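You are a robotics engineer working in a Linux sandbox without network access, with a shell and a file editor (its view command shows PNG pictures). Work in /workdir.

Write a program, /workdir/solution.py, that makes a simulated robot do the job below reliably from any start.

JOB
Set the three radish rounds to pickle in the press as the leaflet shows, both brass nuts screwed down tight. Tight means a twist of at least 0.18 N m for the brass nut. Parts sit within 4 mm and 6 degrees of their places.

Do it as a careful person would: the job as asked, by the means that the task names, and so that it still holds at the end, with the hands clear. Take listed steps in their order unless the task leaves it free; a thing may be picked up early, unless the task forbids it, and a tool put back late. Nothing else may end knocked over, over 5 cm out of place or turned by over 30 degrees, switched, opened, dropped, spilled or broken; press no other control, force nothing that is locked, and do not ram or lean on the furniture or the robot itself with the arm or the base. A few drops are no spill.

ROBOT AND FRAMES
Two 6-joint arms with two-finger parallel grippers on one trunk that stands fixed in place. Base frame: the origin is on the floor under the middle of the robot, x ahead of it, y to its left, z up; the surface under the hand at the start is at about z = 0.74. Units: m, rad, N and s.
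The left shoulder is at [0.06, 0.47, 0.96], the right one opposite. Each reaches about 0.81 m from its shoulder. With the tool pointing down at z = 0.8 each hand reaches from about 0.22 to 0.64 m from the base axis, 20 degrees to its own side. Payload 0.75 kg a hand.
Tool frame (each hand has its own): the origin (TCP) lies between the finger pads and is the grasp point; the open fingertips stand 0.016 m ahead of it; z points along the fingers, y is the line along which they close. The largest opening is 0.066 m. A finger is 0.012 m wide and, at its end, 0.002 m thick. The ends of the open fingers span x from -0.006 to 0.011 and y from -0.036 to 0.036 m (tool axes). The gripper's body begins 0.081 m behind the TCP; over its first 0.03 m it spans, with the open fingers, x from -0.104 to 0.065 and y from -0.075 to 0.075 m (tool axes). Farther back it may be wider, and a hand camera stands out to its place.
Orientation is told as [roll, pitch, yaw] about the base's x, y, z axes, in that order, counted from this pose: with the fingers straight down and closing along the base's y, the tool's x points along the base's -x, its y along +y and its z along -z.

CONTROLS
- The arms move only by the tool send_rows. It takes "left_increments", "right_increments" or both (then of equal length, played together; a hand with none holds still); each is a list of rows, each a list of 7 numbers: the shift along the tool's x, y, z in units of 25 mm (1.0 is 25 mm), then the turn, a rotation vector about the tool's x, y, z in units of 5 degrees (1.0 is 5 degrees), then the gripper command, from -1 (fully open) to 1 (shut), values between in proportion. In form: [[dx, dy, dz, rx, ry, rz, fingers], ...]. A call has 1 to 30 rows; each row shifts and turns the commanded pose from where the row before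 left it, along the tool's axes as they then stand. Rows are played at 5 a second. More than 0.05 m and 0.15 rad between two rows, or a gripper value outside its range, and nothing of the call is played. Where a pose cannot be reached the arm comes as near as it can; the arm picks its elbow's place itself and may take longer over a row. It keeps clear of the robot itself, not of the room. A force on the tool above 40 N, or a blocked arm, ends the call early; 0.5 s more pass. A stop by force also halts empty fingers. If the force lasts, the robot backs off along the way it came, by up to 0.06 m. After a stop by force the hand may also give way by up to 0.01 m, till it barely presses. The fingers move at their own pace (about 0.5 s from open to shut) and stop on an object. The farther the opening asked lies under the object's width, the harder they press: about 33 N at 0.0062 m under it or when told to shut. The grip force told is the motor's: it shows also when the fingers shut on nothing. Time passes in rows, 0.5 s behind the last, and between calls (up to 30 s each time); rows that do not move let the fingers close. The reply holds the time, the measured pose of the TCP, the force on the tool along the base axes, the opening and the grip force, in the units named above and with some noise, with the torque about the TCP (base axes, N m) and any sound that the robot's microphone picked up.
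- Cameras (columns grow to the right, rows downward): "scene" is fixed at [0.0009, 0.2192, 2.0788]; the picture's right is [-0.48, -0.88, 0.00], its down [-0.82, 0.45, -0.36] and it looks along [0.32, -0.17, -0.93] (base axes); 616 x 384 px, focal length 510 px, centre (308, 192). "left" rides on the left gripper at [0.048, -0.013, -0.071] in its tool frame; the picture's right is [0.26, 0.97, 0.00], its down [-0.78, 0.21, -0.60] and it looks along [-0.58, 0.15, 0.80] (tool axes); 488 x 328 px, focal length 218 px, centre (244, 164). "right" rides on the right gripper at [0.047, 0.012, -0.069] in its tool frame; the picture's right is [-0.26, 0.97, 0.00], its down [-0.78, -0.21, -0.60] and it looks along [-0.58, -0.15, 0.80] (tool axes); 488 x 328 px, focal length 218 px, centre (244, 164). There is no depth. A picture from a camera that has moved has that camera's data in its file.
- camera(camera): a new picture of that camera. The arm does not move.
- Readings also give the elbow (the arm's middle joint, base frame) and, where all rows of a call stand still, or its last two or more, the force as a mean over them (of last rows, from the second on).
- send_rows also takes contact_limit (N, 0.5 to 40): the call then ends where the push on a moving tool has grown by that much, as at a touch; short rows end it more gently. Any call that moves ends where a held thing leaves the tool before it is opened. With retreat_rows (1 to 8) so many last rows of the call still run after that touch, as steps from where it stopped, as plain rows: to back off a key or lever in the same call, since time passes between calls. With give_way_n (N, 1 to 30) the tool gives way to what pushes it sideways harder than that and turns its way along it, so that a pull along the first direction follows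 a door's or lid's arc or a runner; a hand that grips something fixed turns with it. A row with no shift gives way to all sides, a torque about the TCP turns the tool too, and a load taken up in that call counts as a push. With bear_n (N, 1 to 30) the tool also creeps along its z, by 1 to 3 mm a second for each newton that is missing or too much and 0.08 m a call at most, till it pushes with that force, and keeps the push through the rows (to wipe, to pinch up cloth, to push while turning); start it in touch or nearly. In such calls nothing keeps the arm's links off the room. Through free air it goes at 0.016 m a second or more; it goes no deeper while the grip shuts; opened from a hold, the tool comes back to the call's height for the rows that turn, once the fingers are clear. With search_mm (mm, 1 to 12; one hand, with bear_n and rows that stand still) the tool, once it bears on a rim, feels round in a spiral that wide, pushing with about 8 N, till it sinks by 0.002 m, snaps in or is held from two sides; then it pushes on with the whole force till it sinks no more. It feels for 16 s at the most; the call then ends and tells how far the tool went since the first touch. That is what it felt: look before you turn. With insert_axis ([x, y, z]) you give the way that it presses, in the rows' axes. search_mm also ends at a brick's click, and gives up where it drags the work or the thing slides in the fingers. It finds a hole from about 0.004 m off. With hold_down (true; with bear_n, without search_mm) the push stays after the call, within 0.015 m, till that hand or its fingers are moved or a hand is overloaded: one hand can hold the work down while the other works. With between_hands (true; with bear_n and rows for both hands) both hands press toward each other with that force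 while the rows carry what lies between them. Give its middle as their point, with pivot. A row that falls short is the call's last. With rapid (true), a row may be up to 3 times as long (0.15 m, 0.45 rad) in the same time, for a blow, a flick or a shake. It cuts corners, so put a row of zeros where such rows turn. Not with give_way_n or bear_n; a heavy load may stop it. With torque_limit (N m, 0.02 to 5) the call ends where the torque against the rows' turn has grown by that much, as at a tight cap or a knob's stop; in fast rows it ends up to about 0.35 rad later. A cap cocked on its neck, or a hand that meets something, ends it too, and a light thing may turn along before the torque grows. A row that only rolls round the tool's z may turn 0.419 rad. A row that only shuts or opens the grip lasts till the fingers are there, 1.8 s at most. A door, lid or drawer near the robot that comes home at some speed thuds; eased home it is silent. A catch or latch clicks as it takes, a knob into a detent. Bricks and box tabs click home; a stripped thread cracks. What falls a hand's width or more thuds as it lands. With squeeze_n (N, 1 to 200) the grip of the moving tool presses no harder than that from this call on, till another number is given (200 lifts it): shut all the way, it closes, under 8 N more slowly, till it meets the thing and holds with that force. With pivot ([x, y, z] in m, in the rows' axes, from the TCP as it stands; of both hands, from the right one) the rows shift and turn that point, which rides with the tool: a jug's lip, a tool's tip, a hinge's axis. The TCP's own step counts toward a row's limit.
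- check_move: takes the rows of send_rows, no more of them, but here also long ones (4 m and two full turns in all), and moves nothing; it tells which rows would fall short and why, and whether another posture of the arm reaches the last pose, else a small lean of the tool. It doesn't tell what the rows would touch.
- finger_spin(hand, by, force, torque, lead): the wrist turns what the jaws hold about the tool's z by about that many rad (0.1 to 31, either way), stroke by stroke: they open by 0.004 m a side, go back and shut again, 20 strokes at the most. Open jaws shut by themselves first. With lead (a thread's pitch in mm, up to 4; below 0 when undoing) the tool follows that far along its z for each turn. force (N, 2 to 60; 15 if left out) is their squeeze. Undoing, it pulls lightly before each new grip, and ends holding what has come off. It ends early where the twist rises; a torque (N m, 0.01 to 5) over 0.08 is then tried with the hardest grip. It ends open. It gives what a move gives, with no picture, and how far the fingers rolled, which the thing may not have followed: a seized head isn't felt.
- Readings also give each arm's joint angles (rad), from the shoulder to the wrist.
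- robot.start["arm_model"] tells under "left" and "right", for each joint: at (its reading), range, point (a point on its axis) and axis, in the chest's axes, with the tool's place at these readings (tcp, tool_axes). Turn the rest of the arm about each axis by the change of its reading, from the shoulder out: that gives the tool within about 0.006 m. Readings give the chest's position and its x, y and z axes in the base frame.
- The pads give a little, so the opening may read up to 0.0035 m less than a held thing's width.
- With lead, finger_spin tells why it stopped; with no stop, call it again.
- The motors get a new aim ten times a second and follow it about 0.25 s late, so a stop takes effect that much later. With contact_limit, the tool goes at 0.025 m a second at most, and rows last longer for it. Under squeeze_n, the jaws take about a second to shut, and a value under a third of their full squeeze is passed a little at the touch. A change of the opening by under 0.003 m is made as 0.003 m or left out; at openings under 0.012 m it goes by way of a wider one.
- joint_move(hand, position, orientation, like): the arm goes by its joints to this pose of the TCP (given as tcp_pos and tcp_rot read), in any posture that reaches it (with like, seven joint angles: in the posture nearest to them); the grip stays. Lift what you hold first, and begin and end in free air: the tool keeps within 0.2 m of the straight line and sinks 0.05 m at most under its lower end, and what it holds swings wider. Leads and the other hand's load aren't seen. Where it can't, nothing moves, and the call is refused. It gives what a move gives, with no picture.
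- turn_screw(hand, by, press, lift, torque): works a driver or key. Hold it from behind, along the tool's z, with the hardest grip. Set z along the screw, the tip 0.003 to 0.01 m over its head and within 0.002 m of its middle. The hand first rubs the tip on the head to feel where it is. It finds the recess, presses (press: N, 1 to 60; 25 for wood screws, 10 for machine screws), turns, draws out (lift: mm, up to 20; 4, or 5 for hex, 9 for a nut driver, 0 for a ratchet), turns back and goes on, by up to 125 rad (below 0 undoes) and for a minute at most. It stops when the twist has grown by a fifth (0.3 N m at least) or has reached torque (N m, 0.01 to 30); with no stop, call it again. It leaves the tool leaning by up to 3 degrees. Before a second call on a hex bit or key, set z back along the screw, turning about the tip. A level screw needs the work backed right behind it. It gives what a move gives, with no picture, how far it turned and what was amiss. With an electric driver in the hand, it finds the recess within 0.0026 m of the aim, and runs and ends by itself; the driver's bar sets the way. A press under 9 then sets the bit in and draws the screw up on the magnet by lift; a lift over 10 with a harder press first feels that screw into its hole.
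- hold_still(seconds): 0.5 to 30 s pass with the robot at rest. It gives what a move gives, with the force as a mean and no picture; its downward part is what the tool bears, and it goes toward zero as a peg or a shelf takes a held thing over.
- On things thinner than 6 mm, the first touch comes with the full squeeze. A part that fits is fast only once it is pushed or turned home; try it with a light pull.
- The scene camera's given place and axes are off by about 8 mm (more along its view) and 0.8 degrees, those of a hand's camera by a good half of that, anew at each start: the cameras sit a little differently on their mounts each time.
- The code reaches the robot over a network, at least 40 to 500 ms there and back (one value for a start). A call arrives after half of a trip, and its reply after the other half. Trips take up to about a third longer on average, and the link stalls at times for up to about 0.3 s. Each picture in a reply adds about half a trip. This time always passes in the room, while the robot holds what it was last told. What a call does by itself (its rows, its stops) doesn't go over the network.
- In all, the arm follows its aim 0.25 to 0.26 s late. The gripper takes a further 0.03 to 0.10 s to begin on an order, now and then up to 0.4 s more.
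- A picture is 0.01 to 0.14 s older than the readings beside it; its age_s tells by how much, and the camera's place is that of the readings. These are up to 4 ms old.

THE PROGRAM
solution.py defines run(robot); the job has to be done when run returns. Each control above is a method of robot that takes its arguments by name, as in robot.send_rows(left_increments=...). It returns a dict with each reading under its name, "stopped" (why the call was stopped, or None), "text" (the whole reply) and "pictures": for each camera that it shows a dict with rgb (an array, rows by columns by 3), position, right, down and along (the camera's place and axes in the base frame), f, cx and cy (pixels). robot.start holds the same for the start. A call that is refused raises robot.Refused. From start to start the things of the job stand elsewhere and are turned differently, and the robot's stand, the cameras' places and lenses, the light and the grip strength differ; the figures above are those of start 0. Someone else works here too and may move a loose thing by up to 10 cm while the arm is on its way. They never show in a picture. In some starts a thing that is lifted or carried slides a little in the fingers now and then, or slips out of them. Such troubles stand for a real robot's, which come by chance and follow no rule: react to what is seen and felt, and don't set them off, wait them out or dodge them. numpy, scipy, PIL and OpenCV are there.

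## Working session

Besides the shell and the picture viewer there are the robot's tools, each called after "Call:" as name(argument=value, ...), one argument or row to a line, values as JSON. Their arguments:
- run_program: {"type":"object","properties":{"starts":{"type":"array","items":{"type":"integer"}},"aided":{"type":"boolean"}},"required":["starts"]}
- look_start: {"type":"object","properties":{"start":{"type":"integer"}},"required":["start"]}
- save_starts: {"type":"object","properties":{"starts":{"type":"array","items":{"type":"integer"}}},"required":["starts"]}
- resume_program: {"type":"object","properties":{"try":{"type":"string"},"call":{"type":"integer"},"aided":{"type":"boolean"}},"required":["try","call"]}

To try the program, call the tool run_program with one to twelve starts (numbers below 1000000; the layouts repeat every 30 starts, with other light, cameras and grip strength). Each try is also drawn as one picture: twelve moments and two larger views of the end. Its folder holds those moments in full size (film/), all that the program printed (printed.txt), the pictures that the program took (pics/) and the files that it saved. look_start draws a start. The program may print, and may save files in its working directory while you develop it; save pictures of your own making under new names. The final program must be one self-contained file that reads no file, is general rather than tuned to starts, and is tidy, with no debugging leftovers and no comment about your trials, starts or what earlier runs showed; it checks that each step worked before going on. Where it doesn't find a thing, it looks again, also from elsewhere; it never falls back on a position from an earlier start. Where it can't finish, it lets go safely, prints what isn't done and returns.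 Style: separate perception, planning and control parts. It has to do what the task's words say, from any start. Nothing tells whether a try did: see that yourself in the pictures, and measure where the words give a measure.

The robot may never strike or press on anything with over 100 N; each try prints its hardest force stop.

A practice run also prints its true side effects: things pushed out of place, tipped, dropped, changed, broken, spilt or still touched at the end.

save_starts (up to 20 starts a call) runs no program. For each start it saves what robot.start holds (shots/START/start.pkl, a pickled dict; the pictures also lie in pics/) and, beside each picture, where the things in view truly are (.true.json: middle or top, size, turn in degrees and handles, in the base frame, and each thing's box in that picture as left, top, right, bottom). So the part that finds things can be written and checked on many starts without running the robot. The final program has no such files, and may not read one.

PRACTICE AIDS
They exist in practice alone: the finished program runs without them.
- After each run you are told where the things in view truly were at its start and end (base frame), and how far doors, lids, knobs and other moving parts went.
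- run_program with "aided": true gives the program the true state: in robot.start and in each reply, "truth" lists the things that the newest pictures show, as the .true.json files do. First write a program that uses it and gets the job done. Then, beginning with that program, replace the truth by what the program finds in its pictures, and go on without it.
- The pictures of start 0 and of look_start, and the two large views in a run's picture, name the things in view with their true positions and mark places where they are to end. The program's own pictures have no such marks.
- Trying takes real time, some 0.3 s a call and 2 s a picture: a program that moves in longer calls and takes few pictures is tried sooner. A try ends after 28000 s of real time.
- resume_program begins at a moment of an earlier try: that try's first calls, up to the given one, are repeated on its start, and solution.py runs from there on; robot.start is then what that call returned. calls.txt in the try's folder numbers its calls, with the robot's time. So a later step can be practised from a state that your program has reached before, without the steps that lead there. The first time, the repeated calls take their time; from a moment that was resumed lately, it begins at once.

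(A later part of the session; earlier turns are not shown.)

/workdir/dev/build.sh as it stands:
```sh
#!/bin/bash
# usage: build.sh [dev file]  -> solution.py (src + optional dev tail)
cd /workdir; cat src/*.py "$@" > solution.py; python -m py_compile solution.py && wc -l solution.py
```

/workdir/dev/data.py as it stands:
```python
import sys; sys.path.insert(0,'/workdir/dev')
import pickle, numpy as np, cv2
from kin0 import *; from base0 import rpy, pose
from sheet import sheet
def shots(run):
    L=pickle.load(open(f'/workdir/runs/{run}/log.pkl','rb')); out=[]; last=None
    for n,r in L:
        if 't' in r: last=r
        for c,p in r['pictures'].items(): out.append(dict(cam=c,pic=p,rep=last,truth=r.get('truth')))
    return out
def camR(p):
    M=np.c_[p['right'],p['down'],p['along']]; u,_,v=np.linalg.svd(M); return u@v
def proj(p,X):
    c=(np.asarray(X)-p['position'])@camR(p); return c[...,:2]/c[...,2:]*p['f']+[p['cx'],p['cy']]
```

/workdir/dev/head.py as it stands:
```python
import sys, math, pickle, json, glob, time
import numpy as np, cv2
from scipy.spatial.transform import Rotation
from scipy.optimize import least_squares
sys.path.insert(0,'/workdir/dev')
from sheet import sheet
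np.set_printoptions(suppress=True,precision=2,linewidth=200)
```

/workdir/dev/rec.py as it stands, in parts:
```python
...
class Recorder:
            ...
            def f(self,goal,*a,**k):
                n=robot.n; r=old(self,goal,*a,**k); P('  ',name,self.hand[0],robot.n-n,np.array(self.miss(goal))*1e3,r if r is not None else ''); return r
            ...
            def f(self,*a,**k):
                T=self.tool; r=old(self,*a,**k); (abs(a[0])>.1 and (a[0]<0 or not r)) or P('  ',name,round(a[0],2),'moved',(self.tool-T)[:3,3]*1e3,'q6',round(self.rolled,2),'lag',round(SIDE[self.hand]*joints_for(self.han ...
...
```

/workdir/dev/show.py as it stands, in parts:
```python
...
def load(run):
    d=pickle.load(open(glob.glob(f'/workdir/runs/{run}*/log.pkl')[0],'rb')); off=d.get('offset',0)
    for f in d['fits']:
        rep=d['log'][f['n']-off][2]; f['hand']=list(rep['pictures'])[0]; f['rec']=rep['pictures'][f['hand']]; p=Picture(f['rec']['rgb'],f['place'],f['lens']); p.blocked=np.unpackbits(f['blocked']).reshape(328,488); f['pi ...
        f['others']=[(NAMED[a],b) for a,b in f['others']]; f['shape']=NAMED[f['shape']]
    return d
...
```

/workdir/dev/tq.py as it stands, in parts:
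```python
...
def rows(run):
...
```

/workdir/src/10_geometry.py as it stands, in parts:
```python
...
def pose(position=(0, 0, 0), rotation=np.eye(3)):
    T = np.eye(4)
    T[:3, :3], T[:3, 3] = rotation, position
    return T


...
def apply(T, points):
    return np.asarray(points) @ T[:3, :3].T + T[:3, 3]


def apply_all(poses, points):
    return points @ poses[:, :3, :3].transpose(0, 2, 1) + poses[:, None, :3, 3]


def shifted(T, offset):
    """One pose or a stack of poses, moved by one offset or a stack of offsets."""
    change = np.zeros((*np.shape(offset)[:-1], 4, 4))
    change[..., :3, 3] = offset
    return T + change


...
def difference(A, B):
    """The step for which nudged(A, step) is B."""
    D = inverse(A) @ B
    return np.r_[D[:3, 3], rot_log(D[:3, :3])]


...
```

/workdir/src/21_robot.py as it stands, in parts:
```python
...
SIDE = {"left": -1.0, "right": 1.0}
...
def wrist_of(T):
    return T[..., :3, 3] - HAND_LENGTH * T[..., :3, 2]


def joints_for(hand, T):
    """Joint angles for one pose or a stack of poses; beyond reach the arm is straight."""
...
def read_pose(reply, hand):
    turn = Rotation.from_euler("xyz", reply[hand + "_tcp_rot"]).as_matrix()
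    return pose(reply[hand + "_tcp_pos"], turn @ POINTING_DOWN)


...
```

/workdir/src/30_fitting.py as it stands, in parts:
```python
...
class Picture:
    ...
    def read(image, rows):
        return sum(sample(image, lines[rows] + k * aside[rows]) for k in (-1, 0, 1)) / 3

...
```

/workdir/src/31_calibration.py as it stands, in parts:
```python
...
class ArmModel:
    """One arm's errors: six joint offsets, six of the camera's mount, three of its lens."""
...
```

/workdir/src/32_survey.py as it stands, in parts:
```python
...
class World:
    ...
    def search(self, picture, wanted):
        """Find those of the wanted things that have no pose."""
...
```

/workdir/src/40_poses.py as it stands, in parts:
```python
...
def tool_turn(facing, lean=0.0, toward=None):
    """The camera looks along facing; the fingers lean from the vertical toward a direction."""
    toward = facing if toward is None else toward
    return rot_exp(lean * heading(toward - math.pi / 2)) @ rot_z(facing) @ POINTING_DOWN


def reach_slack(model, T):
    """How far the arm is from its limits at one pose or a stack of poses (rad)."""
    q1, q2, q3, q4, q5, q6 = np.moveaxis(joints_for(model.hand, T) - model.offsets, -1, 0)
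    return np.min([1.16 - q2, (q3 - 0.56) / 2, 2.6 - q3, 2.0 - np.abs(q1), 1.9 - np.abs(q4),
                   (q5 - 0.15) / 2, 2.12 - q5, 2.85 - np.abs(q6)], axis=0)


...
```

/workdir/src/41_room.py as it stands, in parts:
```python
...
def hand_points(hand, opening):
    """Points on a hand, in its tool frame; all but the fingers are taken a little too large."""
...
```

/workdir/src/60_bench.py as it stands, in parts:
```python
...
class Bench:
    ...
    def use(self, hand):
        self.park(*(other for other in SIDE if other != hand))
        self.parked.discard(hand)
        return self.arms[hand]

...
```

```bash
cd /workdir; cat dev/rec.py dev/j1.py dev/lib.py dev/geo.py dev/sum.py dev/trace.py dev/show.py
```

```text
import pickle, time, traceback
MAX_SETBACKS=5
np.set_printoptions(suppress=True,precision=1,linewidth=200)
class Recorder:
    def __init__(s,robot): s._r=robot; s.start=robot.start; s.Refused=robot.Refused; s.log=[('start',{},robot.start)]; s.out=open('dev.txt','w'); s.truth=robot.start.get('truth'); s.t=0; s.n=0; s.fits=[]
    def __getattr__(s,name):
        if name.startswith('__'): raise AttributeError(name)
        def call(**kw):
            rep=getattr(s._r,name)(**kw); s.n+=1; s.log.append((name,kw,{k:v for k,v in dict(rep).items() if k!='pictures' or name=='camera'})); s.truth=rep.get('truth') or s.truth; s.t=rep.get('t',s.t); return rep
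        return call
    def P(s,*a): print(f'[{s.n} {s.t:.0f}s]',*a,file=s.out,flush=True)
    def save(s,**extra): pickle.dump(dict(log=s.log,fits=s.fits,**extra),open('log.pkl','wb'))
_SH={'press tub':TUB,'drain grid':GRID,'radish round':RADISH,'pressing plate':PLATE,'cross bar':BAR,'brass nut':NUT,'small cutting board':BOARD}
def instrument(robot):
    G=globals(); P=robot.P; old_fit=G['fit']
    def fit_(picture,shape,prior,cov,others=(),tries=3):
        s=old_fit(picture,shape,prior,cov,others,tries)
        if picture.rgb.shape[0]==328 and shape.name!='fingers' and abs(picture.place[2,3])>.1:
            d=difference(prior,s.pose); tr=[t for t in robot.truth or [] if _SH.get(t['name']) is shape]; e=''
            if tr:
                c=apply(s.pose,[0,0,shape.corners[:,2].max()/2]); t=min(tr,key=lambda t:np.linalg.norm(c-t['centre'])); e=f"err {(c-t['centre'])*1e3} yaw {math.degrees(wrap(yaw_of(s.pose)-math.radians(t['yaw']),math.pi)) if shape.symmetry else 0:.1f} tilt {math.degrees(tilt_of(s.pose)):.1f}/{t.get('tilt')}"
            robot.fits.append(dict(n=robot.n,place=picture.place,lens=picture.lens,blocked=np.packbits(picture.blocked),shape=shape.name,prior=prior,cov=cov,pose=s.pose,others=[(a.name,b) for a,b in others],truth=robot.truth))
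            P('   fit',shape.name[:5],f'{s.support:.2f}/{s.count:.0f}',d[:3]*1e3,np.degrees(d[3:]),e)
        return s
    G['fit']=fit_
    for name in ('settle','descend'):
        def wrapm(old,name=name):
            def f(self,goal,*a,**k):
                n=robot.n; r=old(self,goal,*a,**k); P('  ',name,self.hand[0],robot.n-n,np.array(self.miss(goal))*1e3,r if r is not None else ''); return r
            return f
        setattr(Arm,name,wrapm(getattr(Arm,name)))
    for name in ('roll',):
        def wrapm(old,name=name):
            def f(self,*a,**k):
                T=self.tool; r=old(self,*a,**k); (abs(a[0])>.1 and (a[0]<0 or not r)) or P('  ',name,round(a[0],2),'moved',(self.tool-T)[:3,3]*1e3,'q6',round(self.rolled,2),'lag',round(SIDE[self.hand]*joints_for(self.hand,self.command)[5]-self.rolled,3),'F',self.reply[self.hand+'_ft_force'],'M',self.reply[self.hand+'_moment'][2],'open',round(self.opening*1e3,1),'|',(self.reply['stopped'] or '')[:90],[l for l in self.reply['text'].split('\n') if 'heard' in l],'| true',true_nuts(robot)); return r
            return f
        setattr(Arm,name,wrapm(getattr(Arm,name)))
    old_h=G['hole_heights']
    def hh(b,a): r=old_h(b,a); P('   holes',np.array(r)*1e3,[(apply(inverse(b.world.tub.pose)@a.load.pose@p,[0,0,0])*1e3)[:2] for p in POST_PLACES]); return r
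    G['hole_heights']=hh
    old_w=G['wring']
    def wr(a): r=old_w(a); P('wrung',round(r,2)); return r
    G['wring']=wr
    old_r=Job.recover
    def recover(self,why): P('SETBACK',why); robot.setbacks=getattr(robot,'_r') and robot.__dict__.get('setbacks',0)+1; assert robot.setbacks<=MAX_SETBACKS; old_r(self,why)
    Job.recover=recover
    old_f=Arm.set_fingers
    def sf(self,o,**k):
        n=robot.n; old_f(self,o,**k)
        if robot.n>n and o<.066: P('   fingers',round(o*1e3),'->',round(self.opening*1e3,1),self.reply[self.hand+'_gripper_force'])
    Arm.set_fingers=sf
    old_p=Job.perform
    def perform(self,m):
        checkpoint(self,robot)
        if isinstance(m,Carry): P('CARRY',m.thing.shape.name,m.hand,'lean',round(math.degrees(math.asin(-m.grip[2,0]))),'merit',round(m.merit,1),m.thing.position[:2]*1e3,'->',m.seat.name if m.seat else m.target[:2,3]*1e3)
        elif isinstance(m,Slide): P('SLIDE',m.thing.shape.name,m.hand,round(math.degrees(math.acos(-m.press[2,2]))),m.thing.position[:2]*1e3,m.shift[:2]*1e3)
        else: P('DRAG',m.hand,m.shift[:2]*1e3)
        old_p(self,m)
        if isinstance(m,Carry) and m.seat and m.thing.seat is not None: P('  SEAT est',(m.thing.seat-m.seat.pose)[:3,3]*1e3,'true',true_seats(robot,self.world,m.thing.shape))
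    Job.perform=perform
def true_seats(robot,W,shape):
    tub=[t for t in robot.truth or [] if t['name']=='press tub']
    if not tub: return None
    y=math.radians(tub[0]['yaw']); y+=math.pi*(math.cos(y-yaw_of(W.tub.pose))<0); V=inverse(flat_pose(*tub[0]['centre'][:2],y))
    return [((apply(V,t['centre'])-[0,0,shape.size[2]/2])*1e3,t.get('tilt')) for t in robot.truth if _SH.get(t['name']) is shape and np.linalg.norm(apply(V,t['centre'])[:2]/[.125,.05])<1]
def survey_errors(robot,W):
    return [round(min([np.linalg.norm(t.position[:2]-u['centre'][:2])*1e3 for u in robot.truth or [] if _SH.get(u['name']) is t.shape],default=-1)) for t in W.things if t.pose is not None]
def true_nuts(robot):
    tub=[t for t in robot.truth or [] if t['name']=='press tub']
    return tub and [((np.array(t['centre'])-[*tub[0]['centre'][:2],.749])*1e3,t['yaw'],t.get('tilt')) for t in robot.truth if t['name']=='brass nut' and t['centre'][2]>.8]+[tub[0]['yaw']]+[(t['foot_top_z'],t['tilt']) for t in robot.truth if t['name']=='cross bar']
def checkpoint(job,robot):
    b=job.bench; W=b.world
    pickle.dump(dict(arms={h:{k:(v and tuple(v) if k=='shot' else v if k not in('load',) else v and W.things.index(v)) for k,v in a.__dict__.items() if k not in('robot','model','reply')} for h,a in b.arms.items()},errors={h:m.errors for h,m in b.models.items()},
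        things=[(t.pose,t.seat) for t in W.things],extra=[{k:v for k,v in t.__dict__.items() if k not in('shape','pose','seat')} for t in W.things],planner={k:v for k,v in job.planner.__dict__.items() if k not in('world','models')},bare=W.bare,clutter=W.clutter,parked=b.parked,correction=b.correction,board_moved=job.planner.board_moved,n=robot.n),open(f'cp{robot.n}.pkl','wb'))
def restore(job,robot,path):
    d=pickle.load(open(path,'rb')); b=job.bench; W=b.world
    for h,a in b.arms.items():
        a.__dict__.update(d['arms'][h]); a.model.errors=d['errors'][h]; a.shot=Shot(*a.shot)
        if a.load is not None: a.load=W.things[a.load]
    for t,(p,s) in zip(W.things,d['things']): t.pose,t.seat=p,s
    for t,e in zip(W.things,d.get('extra',[])): t.__dict__.update(e)
    job.planner.__dict__.update(d.get('planner',{}))
    W.bare,W.clutter,b.parked,b.correction,job.planner.board_moved=d['bare'],d['clutter'],d['parked'],d['correction'],d['board_moved']; robot.n=d['n']
def run(robot):
    robot=Recorder(robot); instrument(robot); job=Job(robot); P=robot.P; off=0
    try:
        if RESUME: restore(job,robot,RESUME); off=robot.n
        else: job.bench.calibrate(); job.bench.survey(); P('surveyed',[t.shape.name for t in job.world.things if t.pose is None],survey_errors(robot,job.world))
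        seats=[GRID_SEAT,*RADISH_SEATS,PLATE_SEAT,BAR_SEAT,*NUT_SEATS]
        for s in seats[sum(t.seat is not None for t in job.world.things):UPTO]: job.fill(s)
        checkpoint(job,robot); job.free_hands(); job.bench.overview(); P('END',[(s.name[:3],true_seats(robot,job.world,s)) for s in (GRID,RADISH,PLATE,BAR,NUT)])
    except Exception: P(traceback.format_exc()[-900:])
    finally: robot.save(errors={h:m.errors for h,m in job.bench.models.items()},offset=off)
import os; os.environ.setdefault('OMP_NUM_THREADS','1')
exec(open('/workdir/dev/head.py').read())
for _f in sorted(glob.glob('/workdir/src/*.py')): exec(compile(open(_f).read(),_f,'exec'))
from data import shots
def mkshot(s):
    h=s['cam']; return Shot(h,s['pic']['rgb'],told_lens(s['pic']),joints_for(h,read_pose(s['rep'],h)),s['rep'][h+'_opening'])
SH={'press tub':TUB,'drain grid':GRID,'radish round':RADISH,'pressing plate':PLATE,'cross bar':BAR,'brass nut':NUT,'small cutting board':BOARD}
def truth(things):
    return [(SH[t['name']],flat_pose(*t['centre'][:2],math.radians(t['yaw']),t['centre'][2]-t['size'][2]/2)) for t in things if t['name'] in SH]
def start_truth(s): return truth(json.load(open(f'/workdir/shots/{s%30}/pics/000_scene.true.json'))['things'])
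def overlay(pic,items,z=1,im=None):
    if im is None:
        im=cv2.resize(np.ascontiguousarray(pic.rgb[:,:,::-1]).astype(np.uint8),None,fx=z,fy=z,interpolation=cv2.INTER_CUBIC)
    P=lambda u:tuple(np.round((u+.5)*z-.5).clip(-1e4,1e4).astype(int))
    for shape,T,m in items:
        for u in pic.project(T,shape.point[visible_edges(pic,shape,T,())[0]]): cv2.circle(im,P(u),0 if z<2 else 1,(0,0,255),-1)
        if m is not None:
            for u in m.pixel: cv2.circle(im,P(u),0 if z<2 else 1,(255,0,255) if shape is GRID else (0,255,0),-1)
    return im
def load_cp(run,n):
    d=pickle.load(open(glob.glob(f'/workdir/runs/{run}*/cp{n}.pkl')[0],'rb')); W=World(); M={h:ArmModel(h) for h in SIDE}
    for h in SIDE: M[h].errors=d['errors'][h]
    for t,(p,s) in zip(W.things,d['things']): t.pose,t.seat=p,s
    W.bare,W.clutter=d['bare'],d['clutter']; return W,M,Planner(W,M)
np.set_printoptions(suppress=True,precision=2,linewidth=200)
exec(open('/workdir/dev/show.py').read().split("if __name__")[0])
run,hand,n0,a,b=sys.argv[1],sys.argv[2],*map(int,sys.argv[3:6])
d=load(run); off=d.get('offset',0); m=ArmModel(hand); m.errors=d['errors'][hand]
fs=[f for f in d['fits'] if f['n']==n0]; tub=[f for f in fs if f['shape'] is TUB][-1]['pose']; f=fs[0]
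hold=inverse(f['place']@inverse(m.mount))@f['pose']; print('hold',hold[:3,3]*1e3)
for n in range(a,b+1):
    name,kw,rep=d['log'][n-off]
    if name=='camera':
        print(n,[(t['name'][:9],t['centre'],t['yaw'],t.get('tilt')) for t in rep.get('truth',[]) if t['name'] in('press tub',) or SH.get(t['name']) is f['shape']]); continue
    T=inverse(tub)@m.tool(joints_for(hand,read_pose(rep,hand))); L=T@hold; R=L[:3,:3]@rot_z(math.pi*(L[0,0]<0))
    print(n,'tcp',(T[:3,3]*1e3).round(1),'load',(L[:3,3]*1e3).round(1),np.degrees(rot_log(R)).round(1),'F',(tub[:3,:3].T@rep[hand+'_ft_force']).round(),'M',(tub[:3,:3].T@rep[hand+'_moment']).round(2))
import sys,glob,re
# sum.py RUN... : one block per try with the moves, setbacks and seat errors
for run in sys.argv[1:]:
  for f in sorted(glob.glob(f'/workdir/runs/{run}*/dev.txt')):
    L=open(f).read().split('\n'); out=[]
    for l in L:
        m=re.match(r'\[(\d+) (\d+)s\] (.*)',l)
        if not m:
            if l.strip(): out.append('\n  !'+l[:160])
            continue
        n,t,b=m.groups(); w=b.split()
        if w[0]=='CARRY': out.append(f'{n}:{w[1][:3]}{"" if "->" in b and "[" not in b.split("->")[1] else ">"}')
        elif w[0] in('SLIDE',): out.append(f'{n}:slide-{w[1][:3]}')
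        elif w[0]=='DRAG': out.append(f'{n}:drag')
        elif w[0]=='SETBACK': out.append(f'\n  **{n} {b[8:120]}**')
        elif w[0]=='surveyed': out.append(b)
        elif w[0]=='END': out.append(f'\n  END {t}s '+re.sub(r'\s+',' ',re.sub(r"array|[\[\](),']",' ',b[4:])))
        elif w[0]=='wrung': out.append(f'M{w[1]}')
        elif w[0]=='Traceback': out.append('\n  !'+b)
    print(f.split('/')[-2],*out)
exec(open('/workdir/dev/lib.py').read())
def trace(run,a,b):
    d=pickle.load(open(glob.glob(f'/workdir/runs/{run}*/log.pkl')[0],'rb')); off=d.get('offset',0); cmd={h:read_pose(d['log'][0][2],h) for h in SIDE}; last={}
    for n,(name,kw,rep) in enumerate(d['log']):
        n+=off
        for h in SIDE:
            if name=='joint_move' and kw['hand']==h: cmd[h]=pose(kw['position'],Rotation.from_euler('xyz',kw['orientation']).as_matrix()@POINTING_DOWN)
            elif name=='send_rows' and h+'_increments' in kw:
                for r in kw[h+'_increments']: cmd[h]=nudged(cmd[h],np.r_[np.array(r[:3])*.025,np.radians(r[3:6])*5])
            elif not(name=='finger_spin' and kw['hand']==h): continue
            if rep.get('stopped'): cmd[h]=read_pose(rep,h)
            q=joints_for(h,read_pose(rep,h)); c=joints_for(h,cmd[h]); T=forward(h,q+d['errors'][h][:6])
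            if a<=n<=b and h in last: print(n,h[0],len(kw.get(h+'_increments',[])),'daim',((c-last[h][0])*1e3).round().astype(int),'dq',((q-last[h][1])*1e3).round().astype(int),'lag',((c-q)*1e3).round().astype(int),(T[:3,3]*1e3).round(1),'F',np.round(rep[h+'_ft_force']).astype(int),rep['stopped'] or '')
            last[h]=(c,q)
if __name__=='__main__': trace(sys.argv[1],int(sys.argv[2]),int(sys.argv[3]))
exec(open('/workdir/dev/lib.py').read())
NAMED={s.name:s for s in (TUB,GRID,RADISH,PLATE,BAR,NUT,BOARD)}
def load(run):
    d=pickle.load(open(glob.glob(f'/workdir/runs/{run}*/log.pkl')[0],'rb')); off=d.get('offset',0)
    for f in d['fits']:
        rep=d['log'][f['n']-off][2]; f['hand']=list(rep['pictures'])[0]; f['rec']=rep['pictures'][f['hand']]; p=Picture(f['rec']['rgb'],f['place'],f['lens']); p.blocked=np.unpackbits(f['blocked']).reshape(328,488); f['pic']=p
        f['others']=[(NAMED[a],b) for a,b in f['others']]; f['shape']=NAMED[f['shape']]
    return d
if __name__=='__main__':
    d=load(sys.argv[1]); ns=eval(sys.argv[2]); z=float(sys.argv[3]) if len(sys.argv)>3 else 1; ims=[]
    for n in ns:
        fs=[f for f in d['fits'] if f['n']==n]
        if fs: ims.append(overlay(fs[0]['pic'],[(f['shape'],f['pose'],match_edges(f['pic'],f['shape'],f['pose'],spread(.1,.1),f['others'])) for f in fs],z))
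        else: ims.append(cv2.resize(list(d['log'][n-d.get('offset',0)][2]['pictures'].values())[0]['rgb'][:,:,::-1].astype(np.uint8),(int(488*z),int(328*z))))
    sheet(ims,max(1,int(1950//(488*z))),'/workdir/tmp/a.png',1,ns)
```

```bash
cd /workdir; grep -rl "check_move" dev/*.py | head; cat > tmp/q.py <<'E'
exec(open('/workdir/dev/lib.py').read())
d=pickle.load(open(glob.glob('/workdir/runs/032*start0*/log.pkl')[0],'rb'))
k=0
for n,(name,kw,rep) in enumerate(d['log']):
    if 'body' in rep.get('text',''):
        print(n,name,rep['text'][:900]); k+=1
        if k>0: break
E
python tmp/q.py; cat dev/t1.py; sed -n 1,40p src/31_calibration.py
```

```text
166 send_rows t: 302.3
left_tcp_pos: [0.2659, 0.5995, 1.049]
left_tcp_rot: [0.004, 0.047, -0.042]
left_ft_force: [1.1, 0.0, 0.2]
left_moment: [0.03, 0.0, 0.02]
left_opening: 0.0659
left_gripper_force: 0.0
left_joint angles: [-0.538, -0.356, 0.0, 1.972, -0.03, 1.564, -0.579]
left_elbow: [0.0181, 0.4452, 1.2621]
right_tcp_pos: [0.2929, -0.0126, 0.7798]
right_tcp_rot: [0.031, 0.368, -3.135]
right_ft_force: [0.1, -0.1, 2.7]
right_moment: [0.03, 0.27, 0.1]
right_opening: 0.0619
right_gripper_force: 0.0
right_joint angles: [1.236, 0.74, 0.0, 1.454, -0.461, 0.904, -1.627]
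right_elbow: [0.1412, -0.237, 1.1411]
right hand out of reach, approached as far as the arm can: row 2 (row 2: the arm would meet the robot's body; short by 0.006 m and 0.0 rad)
right joints allow a turn about the tool's z of: [4.538, -1.396]
chest position: [0.0003, -0.0, 0.96]
chest axes: [[1.0, 0.0, 0.0], [0.0, 1.0, 0.0], [0.0, 0.0, 1.0]
from fit0 import *
S=[s for s in shots('005_start11') if s['cam']=='right'][10:-1]
Rt=rz(np.radians(-91)); pt=np.array([0.505,0.002,0.74])
sh=np.array([0.087,0.043,0.066,0.012])
fits=[]
for it in range(2):
  fits=[]
  for k,s in enumerate(S):
    if k in (19,20,21,22,23): continue
    F=feats(s['pic']['rgb']); R=Rt.T@camR(s['pic']); p=Rt.T@(s['pic']['position']-pt)
    (R1,p1),m,sd=fitcam(F,R,p,sh)
    fits.append((k,s,R,p,R1,p1,m,sd))
  good=[f for f in fits if len(f[6][0])>70]
  def res(x):
    r=[]
    for j,f in enumerate(good):
        R,p=upd(f[4],f[5],x[4+6*j:10+6*j],0); idx,q,n,K=f[6]
        r.append(((pj(R,p,tubpts(x[:4],f[5])[0][idx])-q)*n).sum(1)/0.3)
    return np.concatenate(r+[x[4:]/0.05])
  o=least_squares(res,np.r_[sh,np.zeros(6*len(good))],loss='cauchy',x_scale=0.01); sh=o.x[:4]; print(sh*1e3,np.median(abs(o.fun))*.3)
ims=[]
for k,s,R,p,R1,p1,m,sd in fits:
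    print(k,len(m[0]),'dp',np.round(Rt@(p1-p)*1e3,1),'dr',np.round(np.degrees(Rt@Rot.from_matrix(R1@R.T).as_rotvec()),2),'cam dr',np.round(np.degrees(Rot.from_matrix(R.T@R1).as_rotvec()),2),'sd',np.round(sd[:3].max()*1e3,1))
    ims.append(draw(s['pic']['rgb'],R1,p1,sh,m))
sheet(ims[:18:2],3,'/workdir/tmp/a.png')


# ======================================================================================
# Perception: where the hands and their cameras truly are
# ======================================================================================

Shot = namedtuple("Shot", "hand rgb lens joints opening")


def told_lens(record):
    return np.array([record["f"], record["cx"] - 0.5, record["cy"] - 0.5])


def told_place(record):
    u, _, v = np.linalg.svd(np.c_[record["right"], record["down"], record["along"]])
    return pose(record["position"], u @ v)


class ArmModel:
    """One arm's errors: six joint offsets, six of the camera's mount, three of its lens."""

    DOUBT = np.r_[[0.05] * 6, [0.004] * 3, [0.008] * 3, 0.012, 1.0, 1.0]
    WOBBLE = spread(0.7, 0.25)  # what the model leaves unexplained, at the camera

    def __init__(self, hand):
        self.hand, self.errors = hand, np.zeros(15)

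    @property
    def offsets(self):
        return self.errors[:6]

    @property
    def mount(self):
        return nudged(CAMERA_MOUNT[self.hand], self.errors[6:12])

    def tool(self, joints):
        return forward(self.hand, joints + self.offsets)

    def lens(self, shot):
        return shot.lens * [1 + self.errors[12], 1, 1] + np.r_[0, self.errors[13:]]
```

```bash
cd /workdir; cat > dev/b1.py <<'E'
import pickle
def run(robot):
    rng=np.random.default_rng(1); out=[]
    for k in range(420):
        hand=['left','right'][k%2]; m=ArmModel(hand)
        for _ in range(2000):
            y=rng.uniform(-.16,.34)*-SIDE[hand]; z=rng.uniform(.75,.92)
            R=tool_turn(rng.uniform(-3.14,3.14),rng.uniform(-.55,.8))
            T=np.array([pose((x,y,z),R) for x in np.arange(.42,.13,-.01)])
            ok=reach_slack(m,T)>0
            i=np.flatnonzero(ok)
            if len(i)>8 and (np.diff(i)==1).all() and wrist_of(T[i[-1]])[0]<.25: break
        T=T[i]; prev=read_pose(robot.start,hand); rows=[]
        for P in T:
            s=difference(prev,P); rows.append([*map(float,s[:3]/.025),*map(float,np.degrees(s[3:])/5),-1.0]); prev=P
        try: rep=robot.check_move(**{hand+'_increments':rows[:30]}); txt=rep['text']
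        except robot.Refused as e: txt='REFUSED '+str(e)
        out.append((hand,T,txt))
        if k<3: print(hand,len(T),txt[:600])
    pickle.dump(out,open('body.pkl','wb'))
E
dev/build.sh dev/b1.py
```

```text
2200 solution.py
```

Call:
run_program(
  starts=[0],
  aided=true,
)

```text
start 0: the program ran to its end; ended at 52 s after 420 calls; force stops 0; side effects: none; picture: runs/033_start0/film.png
truly, at the start (base frame, m): radish round middle [0.368, -0.152, 0.754], turned -136.0 degrees; radish round middle [0.664, -0.078, 0.751], turned -64.0 degrees; radish round middle [0.314, 0.171, 0.751], turned -64.0 degrees; press tub middle [0.498, -0.011, 0.799], turned -92.0 degrees; drain grid middle [0.463, 0.268, 0.751], turned 3.0 degrees; pressing plate middle [0.641, 0.107, 0.76], turned -81.0 degrees; cross bar middle [0.584, -0.209, 0.748], turned -6.0 degrees; brass nut middle [0.333, -0.301, 0.749], turned -102.0 degrees; brass nut middle [0.388, -0.231, 0.749], turned 59.0 degrees; small cutting board middle [0.372, -0.03, 0.743], turned -90.0 degrees; noodle chute middle [0.497, 0.348, 0.764], turned 180.0 degrees; noodle chute middle [0.497, 0.418, 0.764], turned 180.0 degrees; thumb nut middle [0.437, -0.53, 0.75], turned -90.0 degrees
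truly, at the end (base frame, m): radish round middle [0.368, -0.152, 0.754], turned -136.0 degrees; radish round middle [0.664, -0.078, 0.751], turned -64.0 degrees; radish round middle [0.314, 0.171, 0.751], turned -64.0 degrees; press tub middle [0.498, -0.011, 0.799], turned -92.0 degrees; drain grid middle [0.463, 0.268, 0.751], turned 3.0 degrees; pressing plate middle [0.641, 0.107, 0.76], turned -81.0 degrees; cross bar middle [0.584, -0.209, 0.748], turned -6.0 degrees; brass nut middle [0.333, -0.301, 0.749], turned -102.0 degrees; brass nut middle [0.388, -0.231, 0.749], turned 59.0 degrees; small cutting board middle [0.372, -0.03, 0.743], turned -90.0 degrees; noodle chute middle [0.497, 0.348, 0.764], turned 180.0 degrees; noodle chute middle [0.497, 0.418, 0.764], turned 180.0 degrees; thumb nut middle [0.437, -0.53, 0.75], turned -90.0 degrees
left 29 every row is in reach
right 28 right hand would fall short: row 21, 22, 23, 24, 25, 26, 27, 28 (row 21: the arm would meet the robot's body; short by 0.006 m and 0.0 rad; no clear posture reaches the last pose from here)
left 22 left hand would fall short: row 19, 20, 21, 22 (row 19: the arm would meet the robot's body; short by 0.01 m and 0.0 rad; no clear posture reaches the last pose from here)
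```

```bash
cd /workdir; cat > tmp/body.py <<'E'
exec(open('/workdir/dev/lib.py').read())
import re
out=pickle.load(open('/workdir/runs/033_start0/body.pkl','rb'))
from collections import Counter
print(Counter(re.sub(r'[\d\.]+','#',(re.search(r'\(row \d+: ([^;)]*)',t) or [0,t[:40]])[1]) for h,T,t in out))
B=[]
for h,T,t in out:
    m=re.search(r"\(row (\d+): the arm would meet the robot's body; short by ([\d.]+)",t)
    if m:
        k=int(m[1])-1; P=shifted(T[k],[float(m[2]),0,0]); B.append((h,P,k))
print(len(B))
for h,P,k in sorted(B,key=lambda b:abs(wrist_of(b[1])[1]))[::4]:
    print(h[0],k,'tcp',(P[:3,3]*1e3).round(),'wrist',(wrist_of(P)*1e3).round(),'x',P[:3,0].round(1),'q',joints_for(h,P).round(1))
E
python tmp/body.py
```

```text
Counter({"the arm would meet the robot's body": 203, 'every row is in reach': 159, 'joint # at its end (# is at the shoulder': 48, 'the arm would meet the other arm': 10})
203
r 19 tcp [205.  61. 845.] wrist [ 227.   -1. 1034.] x [ 0.3 -0.9 -0.3] q [ 1.2  0.6  1.4  0.3  0.9 -0.8]
r 20 tcp [216.   4. 822.] wrist [ 216.    4. 1022.] x [ 0.5 -0.9 -0. ] q [ 1.3  0.7  1.4  0.   1.1 -0.8]
l 17 tcp [195. -15. 777.] wrist [243. -11. 971.] x [-1.  -0.1  0.2] q [1.2 0.8 1.3 0.3 1.1 1.2]
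l 19 tcp [235.   1. 789.] wrist [240.  18. 988.] x [ 0.3  0.9 -0.1] q [ 1.2  0.7  1.5  0.1  0.9 -0.7]
l 25 tcp [174.  22. 840.] wrist [ 101.   20. 1026.] x [0.9 0.  0.4] q [ 1.5  0.5  1.6 -0.4  1.  -1.4]
l 20 tcp [232. -18. 803.] wrist [214.  24. 998.] x [-0.4  0.9 -0.2] q [ 1.2  0.6  1.5 -0.   0.7  0.1]
r 16 tcp [234.   9. 795.] wrist [223.  27. 994.] x [-0.5  0.9 -0.1] q [ 1.3  0.8  1.2 -0.1  1.2  2.3]
l 16 tcp [269.  19. 811.] wrist [134.  31. 958.] x [-0.7  0.1 -0.7] q [ 1.4  0.6  1.7 -1.   0.9  2. ]
r 13 tcp [294.   0. 770.] wrist [237.  34. 959.] x [ 0.8 -0.5  0.3] q [ 1.2  0.9  1.2 -0.4  1.2 -1.2]
r 21 tcp [220. -28. 822.] wrist [ 213.  -39. 1021.] x [-0.5 -0.9 -0.1] q [ 1.2  0.5  1.6 -0.   0.9  0.2]
r 20 tcp [ 228. -115.  793.] wrist [255. -46. 979.] x [-0.3 -0.9  0.4] q [ 1.1  0.6  1.6 -0.   1.3 -0. ]
r 22 tcp [193. -26. 823.] wrist [ 263.  -47. 1009.] x [ 0.9 -0.3 -0.4] q [ 1.1  0.6  1.6  0.4  1.1 -1.9]
l 10 tcp [232. -69. 758.] wrist [250. -50. 957.] x [-0.7 -0.7  0.1] q [1.2 1.  1.  0.1 1.1 2. ]
l 16 tcp [264. 115. 776.] wrist [151.  59. 931.] x [-0.7 -0.3 -0.6] q [ 1.4  0.7  1.8 -0.8  1.   2.3]
l 24 tcp [192.  55. 790.] wrist [244.  60. 983.] x [ 1.   0.1 -0.3] q [ 1.2  0.6  1.7  0.3  1.  -2.1]
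l 17 tcp [213. -10. 830.] wrist [ 162.  -62. 1016.] x [-0.6 -0.7 -0.4] q [ 1.4  0.8  1.1 -0.3  1.4  2.3]
l 6 tcp [302. -18. 752.] wrist [246. -65. 938.] x [0.7 0.6 0.4] q [ 1.2  1.1  0.9 -0.4  1.3 -1.1]
l 15 tcp [277.  68. 784.] wrist [146.  71. 935.] x [-0.8  0.  -0.7] q [ 1.4  0.6  1.9 -1.1  0.8  2.2]
r 7 tcp [227.  70. 756.] wrist [218.  74. 956.] x [-0.9  0.4 -0.1] q [ 1.3  1.   0.9 -0.1  1.2  1.7]
l 19 tcp [234.  69. 777.] wrist [224.  76. 977.] x [-0.8  0.6 -0.1] q [ 1.2  0.6  1.8 -0.   0.8  0.6]
l 23 tcp [193.  58. 780.] wrist [284.  80. 957.] x [ 0.9  0.2 -0.5] q [ 1.   0.7  1.7  0.5  1.  -2.2]
l 20 tcp [224.  28. 804.] wrist [246.  84. 994.] x [-0.3 -0.9  0.3] q [1.1 0.5 1.8 0.4 0.7 2.1]
l 2 tcp [264. -23. 751.] wrist [214. -88. 934.] x [-0.6 -0.7 -0.4] q [ 1.3  1.1  0.8 -0.3  1.5  2.3]
l 24 tcp [189.  87. 839.] wrist [ 153.   92. 1036.] x [-1.   0.1 -0.2] q [ 1.3  0.3  1.9 -0.2  0.8  1.3]
r 20 tcp [233. -77. 787.] wrist [ 235. -100.  985.] x [-0.1  1.   0.1] q [1.1 0.5 1.9 0.1 0.7 2.6]
r 23 tcp [198. -87. 789.] wrist [ 258. -105.  979.] x [-0.9  0.3  0.3] q [1.1 0.5 1.8 0.4 0.9 1.1]
r 16 tcp [ 272. -134.  788.] wrist [ 144. -109.  939.] x [-0.7  0.1 -0.7] q [ 1.3  0.5  2.  -1.   0.9  2.3]
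l 21 tcp [216.  72. 829.] wrist [ 235.  114. 1024.] x [-0.4 -0.9  0.2] q [1.1 0.4 1.9 0.3 0.7 2.1]
r 22 tcp [213. -22. 838.] wrist [ 228. -119. 1012.] x [ 0.1 -0.9 -0.5] q [ 1.1  0.4  1.9  0.6  0.5 -1.1]
r 21 tcp [221. -73. 766.] wrist [ 273. -122.  953.] x [-0.7  0.6  0.4] q [1.  0.6 1.9 0.6 0.7 1.3]
l 20 tcp [231.  51. 754.] wrist [275. 128. 933.] x [ 0.4  0.8 -0.4] q [ 1.   0.6  1.9  0.8  0.6 -1.7]
l 16 tcp [273.  88. 785.] wrist [166. 135. 947.] x [-0.7  0.3 -0.6] q [ 1.3  0.5  2.1 -1.3  0.5  2. ]
l 23 tcp [195. 150. 836.] wrist [ 209.  146. 1035.] x [-1.   0.3  0.1] q [1.1 0.3 2.  0.1 0.9 0.8]
l 23 tcp [195. 168. 757.] wrist [253. 161. 948.] x [-0.9  0.1  0.3] q [1.  0.5 2.  0.3 0.8 0.6]
l 19 tcp [234. 199. 804.] wrist [ 222.  165. 1001.] x [-0.3 -0.9 -0.2] q [ 1.1  0.3  2.1 -0.2  0.8  2.4]
l 21 tcp [216. 164. 806.] wrist [ 225.  170. 1006.] x [-0.8 -0.6  0.1] q [1.1 0.3 2.1 0.1 0.7 1.6]
l 21 tcp [220. 161. 815.] wrist [ 201.  178. 1013.] x [-0.7  0.7 -0.1] q [ 1.1  0.2  2.2 -0.1  0.6  0.4]
l 0 tcp [260. 101. 803.] wrist [155. 181. 953.] x [-0.6  0.5 -0.7] q [ 1.3  0.4  2.3 -1.9  0.4  2.4]
l 21 tcp [216. 111. 821.] wrist [ 263.  187. 1000.] x [-0.5 -0.8  0.4] q [0.9 0.3 2.1 0.7 0.7 1.4]
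l 23 tcp [198. 199. 821.] wrist [ 111.  194. 1001.] x [-0.9 -0.  -0.4] q [ 1.4  0.2  2.4 -0.7  0.7  2. ]
r 22 tcp [ 210. -111.  813.] wrist [ 294. -206.  967.] x [ 0.5 -0.6 -0.6] q [ 0.8  0.4  2.1  1.   0.8 -2.2]
l 21 tcp [216. 203. 832.] wrist [ 213.  215. 1032.] x [ 0.2 -1.   0.1] q [1.  0.1 2.3 0.  0.7 2.8]
l 22 tcp [211. 181. 825.] wrist [ 143.  220. 1009.] x [-0.8  0.5 -0.4] q [ 1.3  0.1  2.4 -0.7  0.4  1.4]
l 15 tcp [280. 215. 798.] wrist [141. 228. 941.] x [-0.7  0.1 -0.7] q [ 1.2  0.3  2.5 -1.6  0.7  2.6]
r 19 tcp [ 234. -319.  812.] wrist [ 214. -239.  994.] x [-0.2  0.9 -0.4] q [ 1.   0.2  2.4 -0.4  0.9  2.6]
r 23 tcp [ 200. -225.  769.] wrist [ 267. -249.  956.] x [ 0.9 -0.3 -0.4] q [ 0.8  0.4  2.3  0.5  0.7 -2.4]
l 23 tcp [198. 245. 808.] wrist [ 252.  260. 1000.] x [-0.9 -0.3  0.3] q [0.8 0.2 2.4 0.4 0.8 0.8]
l 21 tcp [214. 311. 828.] wrist [ 184.  281. 1024.] x [0.7 0.7 0.2] q [ 1.  -0.1  2.5 -0.3  0.7 -1.1]
l 21 tcp [217. 311. 831.] wrist [ 217.  295. 1030.] x [-0.   1.   0.1] q [ 0.8 -0.   2.5 -0.1  0.8 -0.6]
r 21 tcp [ 220. -240.  807.] wrist [ 262. -306.  991.] x [-0.5  0.8  0.4] q [0.7 0.2 2.4 0.7 0.6 1.1]
l 21 tcp [220. 326. 751.] wrist [251. 313. 948.] x [-0.9  0.4  0.2] q [0.7 0.3 2.5 0.1 0.5 0.2]
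```

```bash
cd /workdir; cat >> tmp/body.py <<'E'
import matplotlib; matplotlib.use('Agg'); import matplotlib.pyplot as plt
B=[b for b in B if b[2]>0]
fig,ax=plt.subplots(1,3,figsize=(18,6))
v=[]
for h,P,k in B:
    p=apply(P,hand_points(h,.066)); i=p[:,0].argmin(); v.append([*p[i],*hand_points(h,.066)[i]])
v=np.array(v)
s=ax[0].scatter(v[:,1],v[:,0],c=v[:,2]); plt.colorbar(s); s=ax[1].scatter(v[:,2],v[:,0],c=abs(v[:,1])); plt.colorbar(s)
s=ax[2].scatter(v[:,3],v[:,5],c=v[:,0]); plt.colorbar(s)
plt.tight_layout(); plt.savefig('/workdir/tmp/a.png',dpi=70)
E
python tmp/body.py >/dev/null
```

```text
Traceback (most recent call last):
  File "/workdir/tmp/body.py", line 14, in <module>
    import matplotlib; matplotlib.use('Agg'); import matplotlib.pyplot as plt
    ^^^^^^^^^^^^^^^^^
ModuleNotFoundError: No module named 'matplotlib'
```

View /workdir/tmp/a.png

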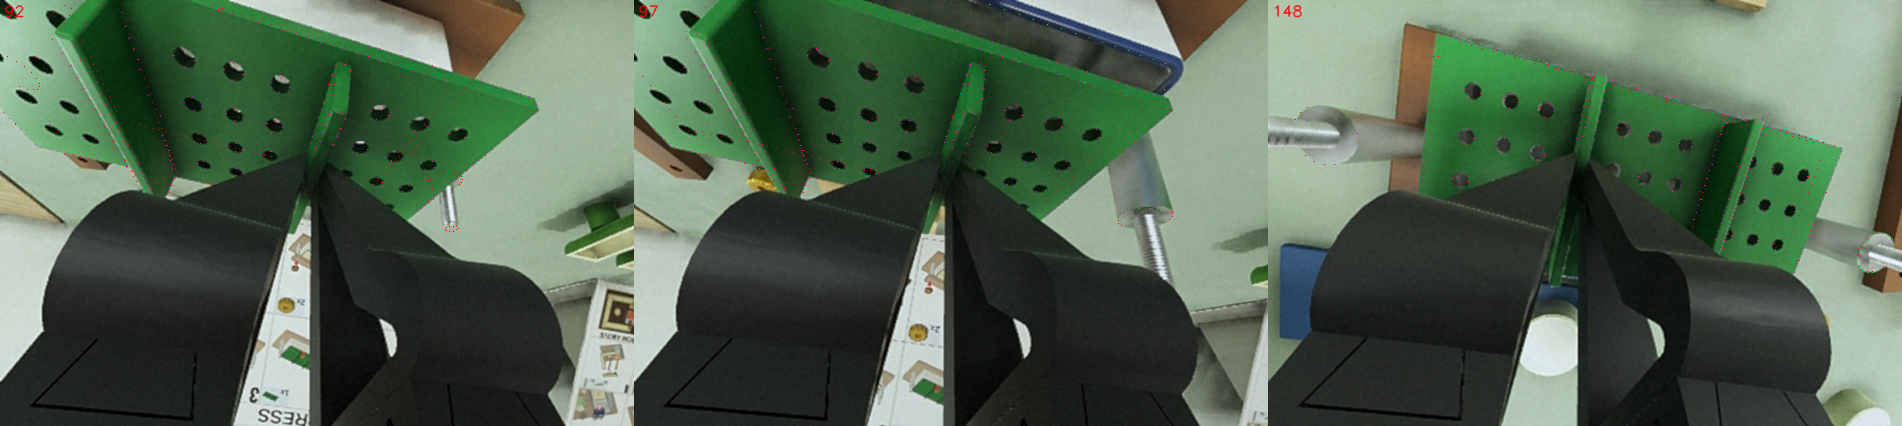

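```bash
cd /workdir; sed -i '/^import matplotlib/,$d; /^for h,P,k in sorted/,+1d' tmp/body.py; cat >> tmp/body.py <<'E'
B=[b for b in B if b[2]>0]
# free poses
Fr=[]
for h,T,t in out:
    m=re.search(r"\(row (\d+):",t); k=int(m[1])-1 if m else min(len(T),30)
    Fr+=[(h,P) for P in T[max(0,k-3):max(k-1,0)]]
from scipy.optimize import least_squares
# spheres in the tool frame (x,y,z,r); box x<X, z<Z
def dist(p,P):
    X,Z=p[:2]; S=p[2:].reshape(-1,4); c=apply_all(P,S[:,:3])
    dx=c[...,0]-X; dz=c[...,2]-Z
    d=np.where((dx>0)&(dz>0),np.hypot(dx,dz),np.maximum(dx,dz))-S[:,3]
    return d.min(1)
PB=np.array([b[1] for b in B]); PF=np.array([f[1] for f in Fr])
best=None
rng=np.random.default_rng(0)
for it in range(30):
    p0=np.r_[.17,rng.uniform(.78,.95),[0,.05,-.01,.01],[0,-.05,-.01,.01],[-.1,0,-.1,.02],[.05,0,-.08,.02],[0,.07,-.08,.02],[0,-.07,-.08,.02],[0,0,-.15,.04]]; p0[2:]+=rng.normal(0,.005,len(p0)-2)
    o=least_squares(lambda p:np.r_[dist(p,PB),np.minimum(dist(p,PF),0),(p-p0)*.05],p0,loss='soft_l1',f_scale=.003)
    if best is None or o.cost<best.cost: best=o
p=best.x; print(p[:2]*1e3); print((p[2:].reshape(-1,4)*1e3).round()); r=dist(p,PB)*1e3; print(np.percentile(r,[0,2,10,50,90,98,100]))
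for i in np.argsort(-abs(r))[:12]: print(r[i].round(),B[i][0],(PB[i][:3,3]*1e3).round(),(wrist_of(PB[i])*1e3).round(),PB[i][:3,0].round(1))
E
python tmp/body.py
```

```text
Counter({"the arm would meet the robot's body": 203, 'every row is in reach': 159, 'joint # at its end (# is at the shoulder': 48, 'the arm would meet the other arm': 10})
203
[155.11 817.96]
[[   3.   34.   -5.   34.]
 [   1.  -36.  -10.   36.]
 [-117.   -9. -114.   24.]
 [  -2.   42.  -34.   40.]
 [  -2.   37.  -79.   60.]
 [   0.  -37.  -58.   54.]
 [  69.  -12.  -84.   16.]]
[-9.45 -6.91 -4.19 -0.02  3.36  5.73 13.72]
14.0 right [ 274. -204.  772.] [213. -87. 922.] [-0.3  0.7 -0.7]
10.0 right [275.  40. 806.] [149. -28. 946.] [-0.6 -0.3 -0.7]
-9.0 left [239.  13. 770.] [232. -77. 948.] [0.1 0.9 0.5]
-8.0 left [234. 100. 781.] [240. 177. 965.] [ 0.1  0.9 -0.4]
8.0 left [199. 314. 835.] [ 240.  302. 1030.] [-0.9  0.3  0.2]
-8.0 right [248. 106. 778.] [212.   5. 947.] [-0.3 -0.8 -0.5]
-7.0 left [231. -11. 796.] [244. 127. 940.] [ 0.1  0.7 -0.7]
-7.0 left [264. 115. 776.] [151.  59. 931.] [-0.7 -0.3 -0.6]
-7.0 right [ 187. -267.  762.] [ 285. -256.  937.] [-0.9 -0.1  0.5]
-7.0 right [191. 137. 833.] [ 60. 106. 981.] [-0.7 -0.2 -0.7]
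-6.0 left [234. 100. 778.] [244. 203. 949.] [-0.1 -0.9  0.5]
6.0 left [224. 217. 807.] [ 220.  213. 1007.] [0.7 0.7 0. ]
```

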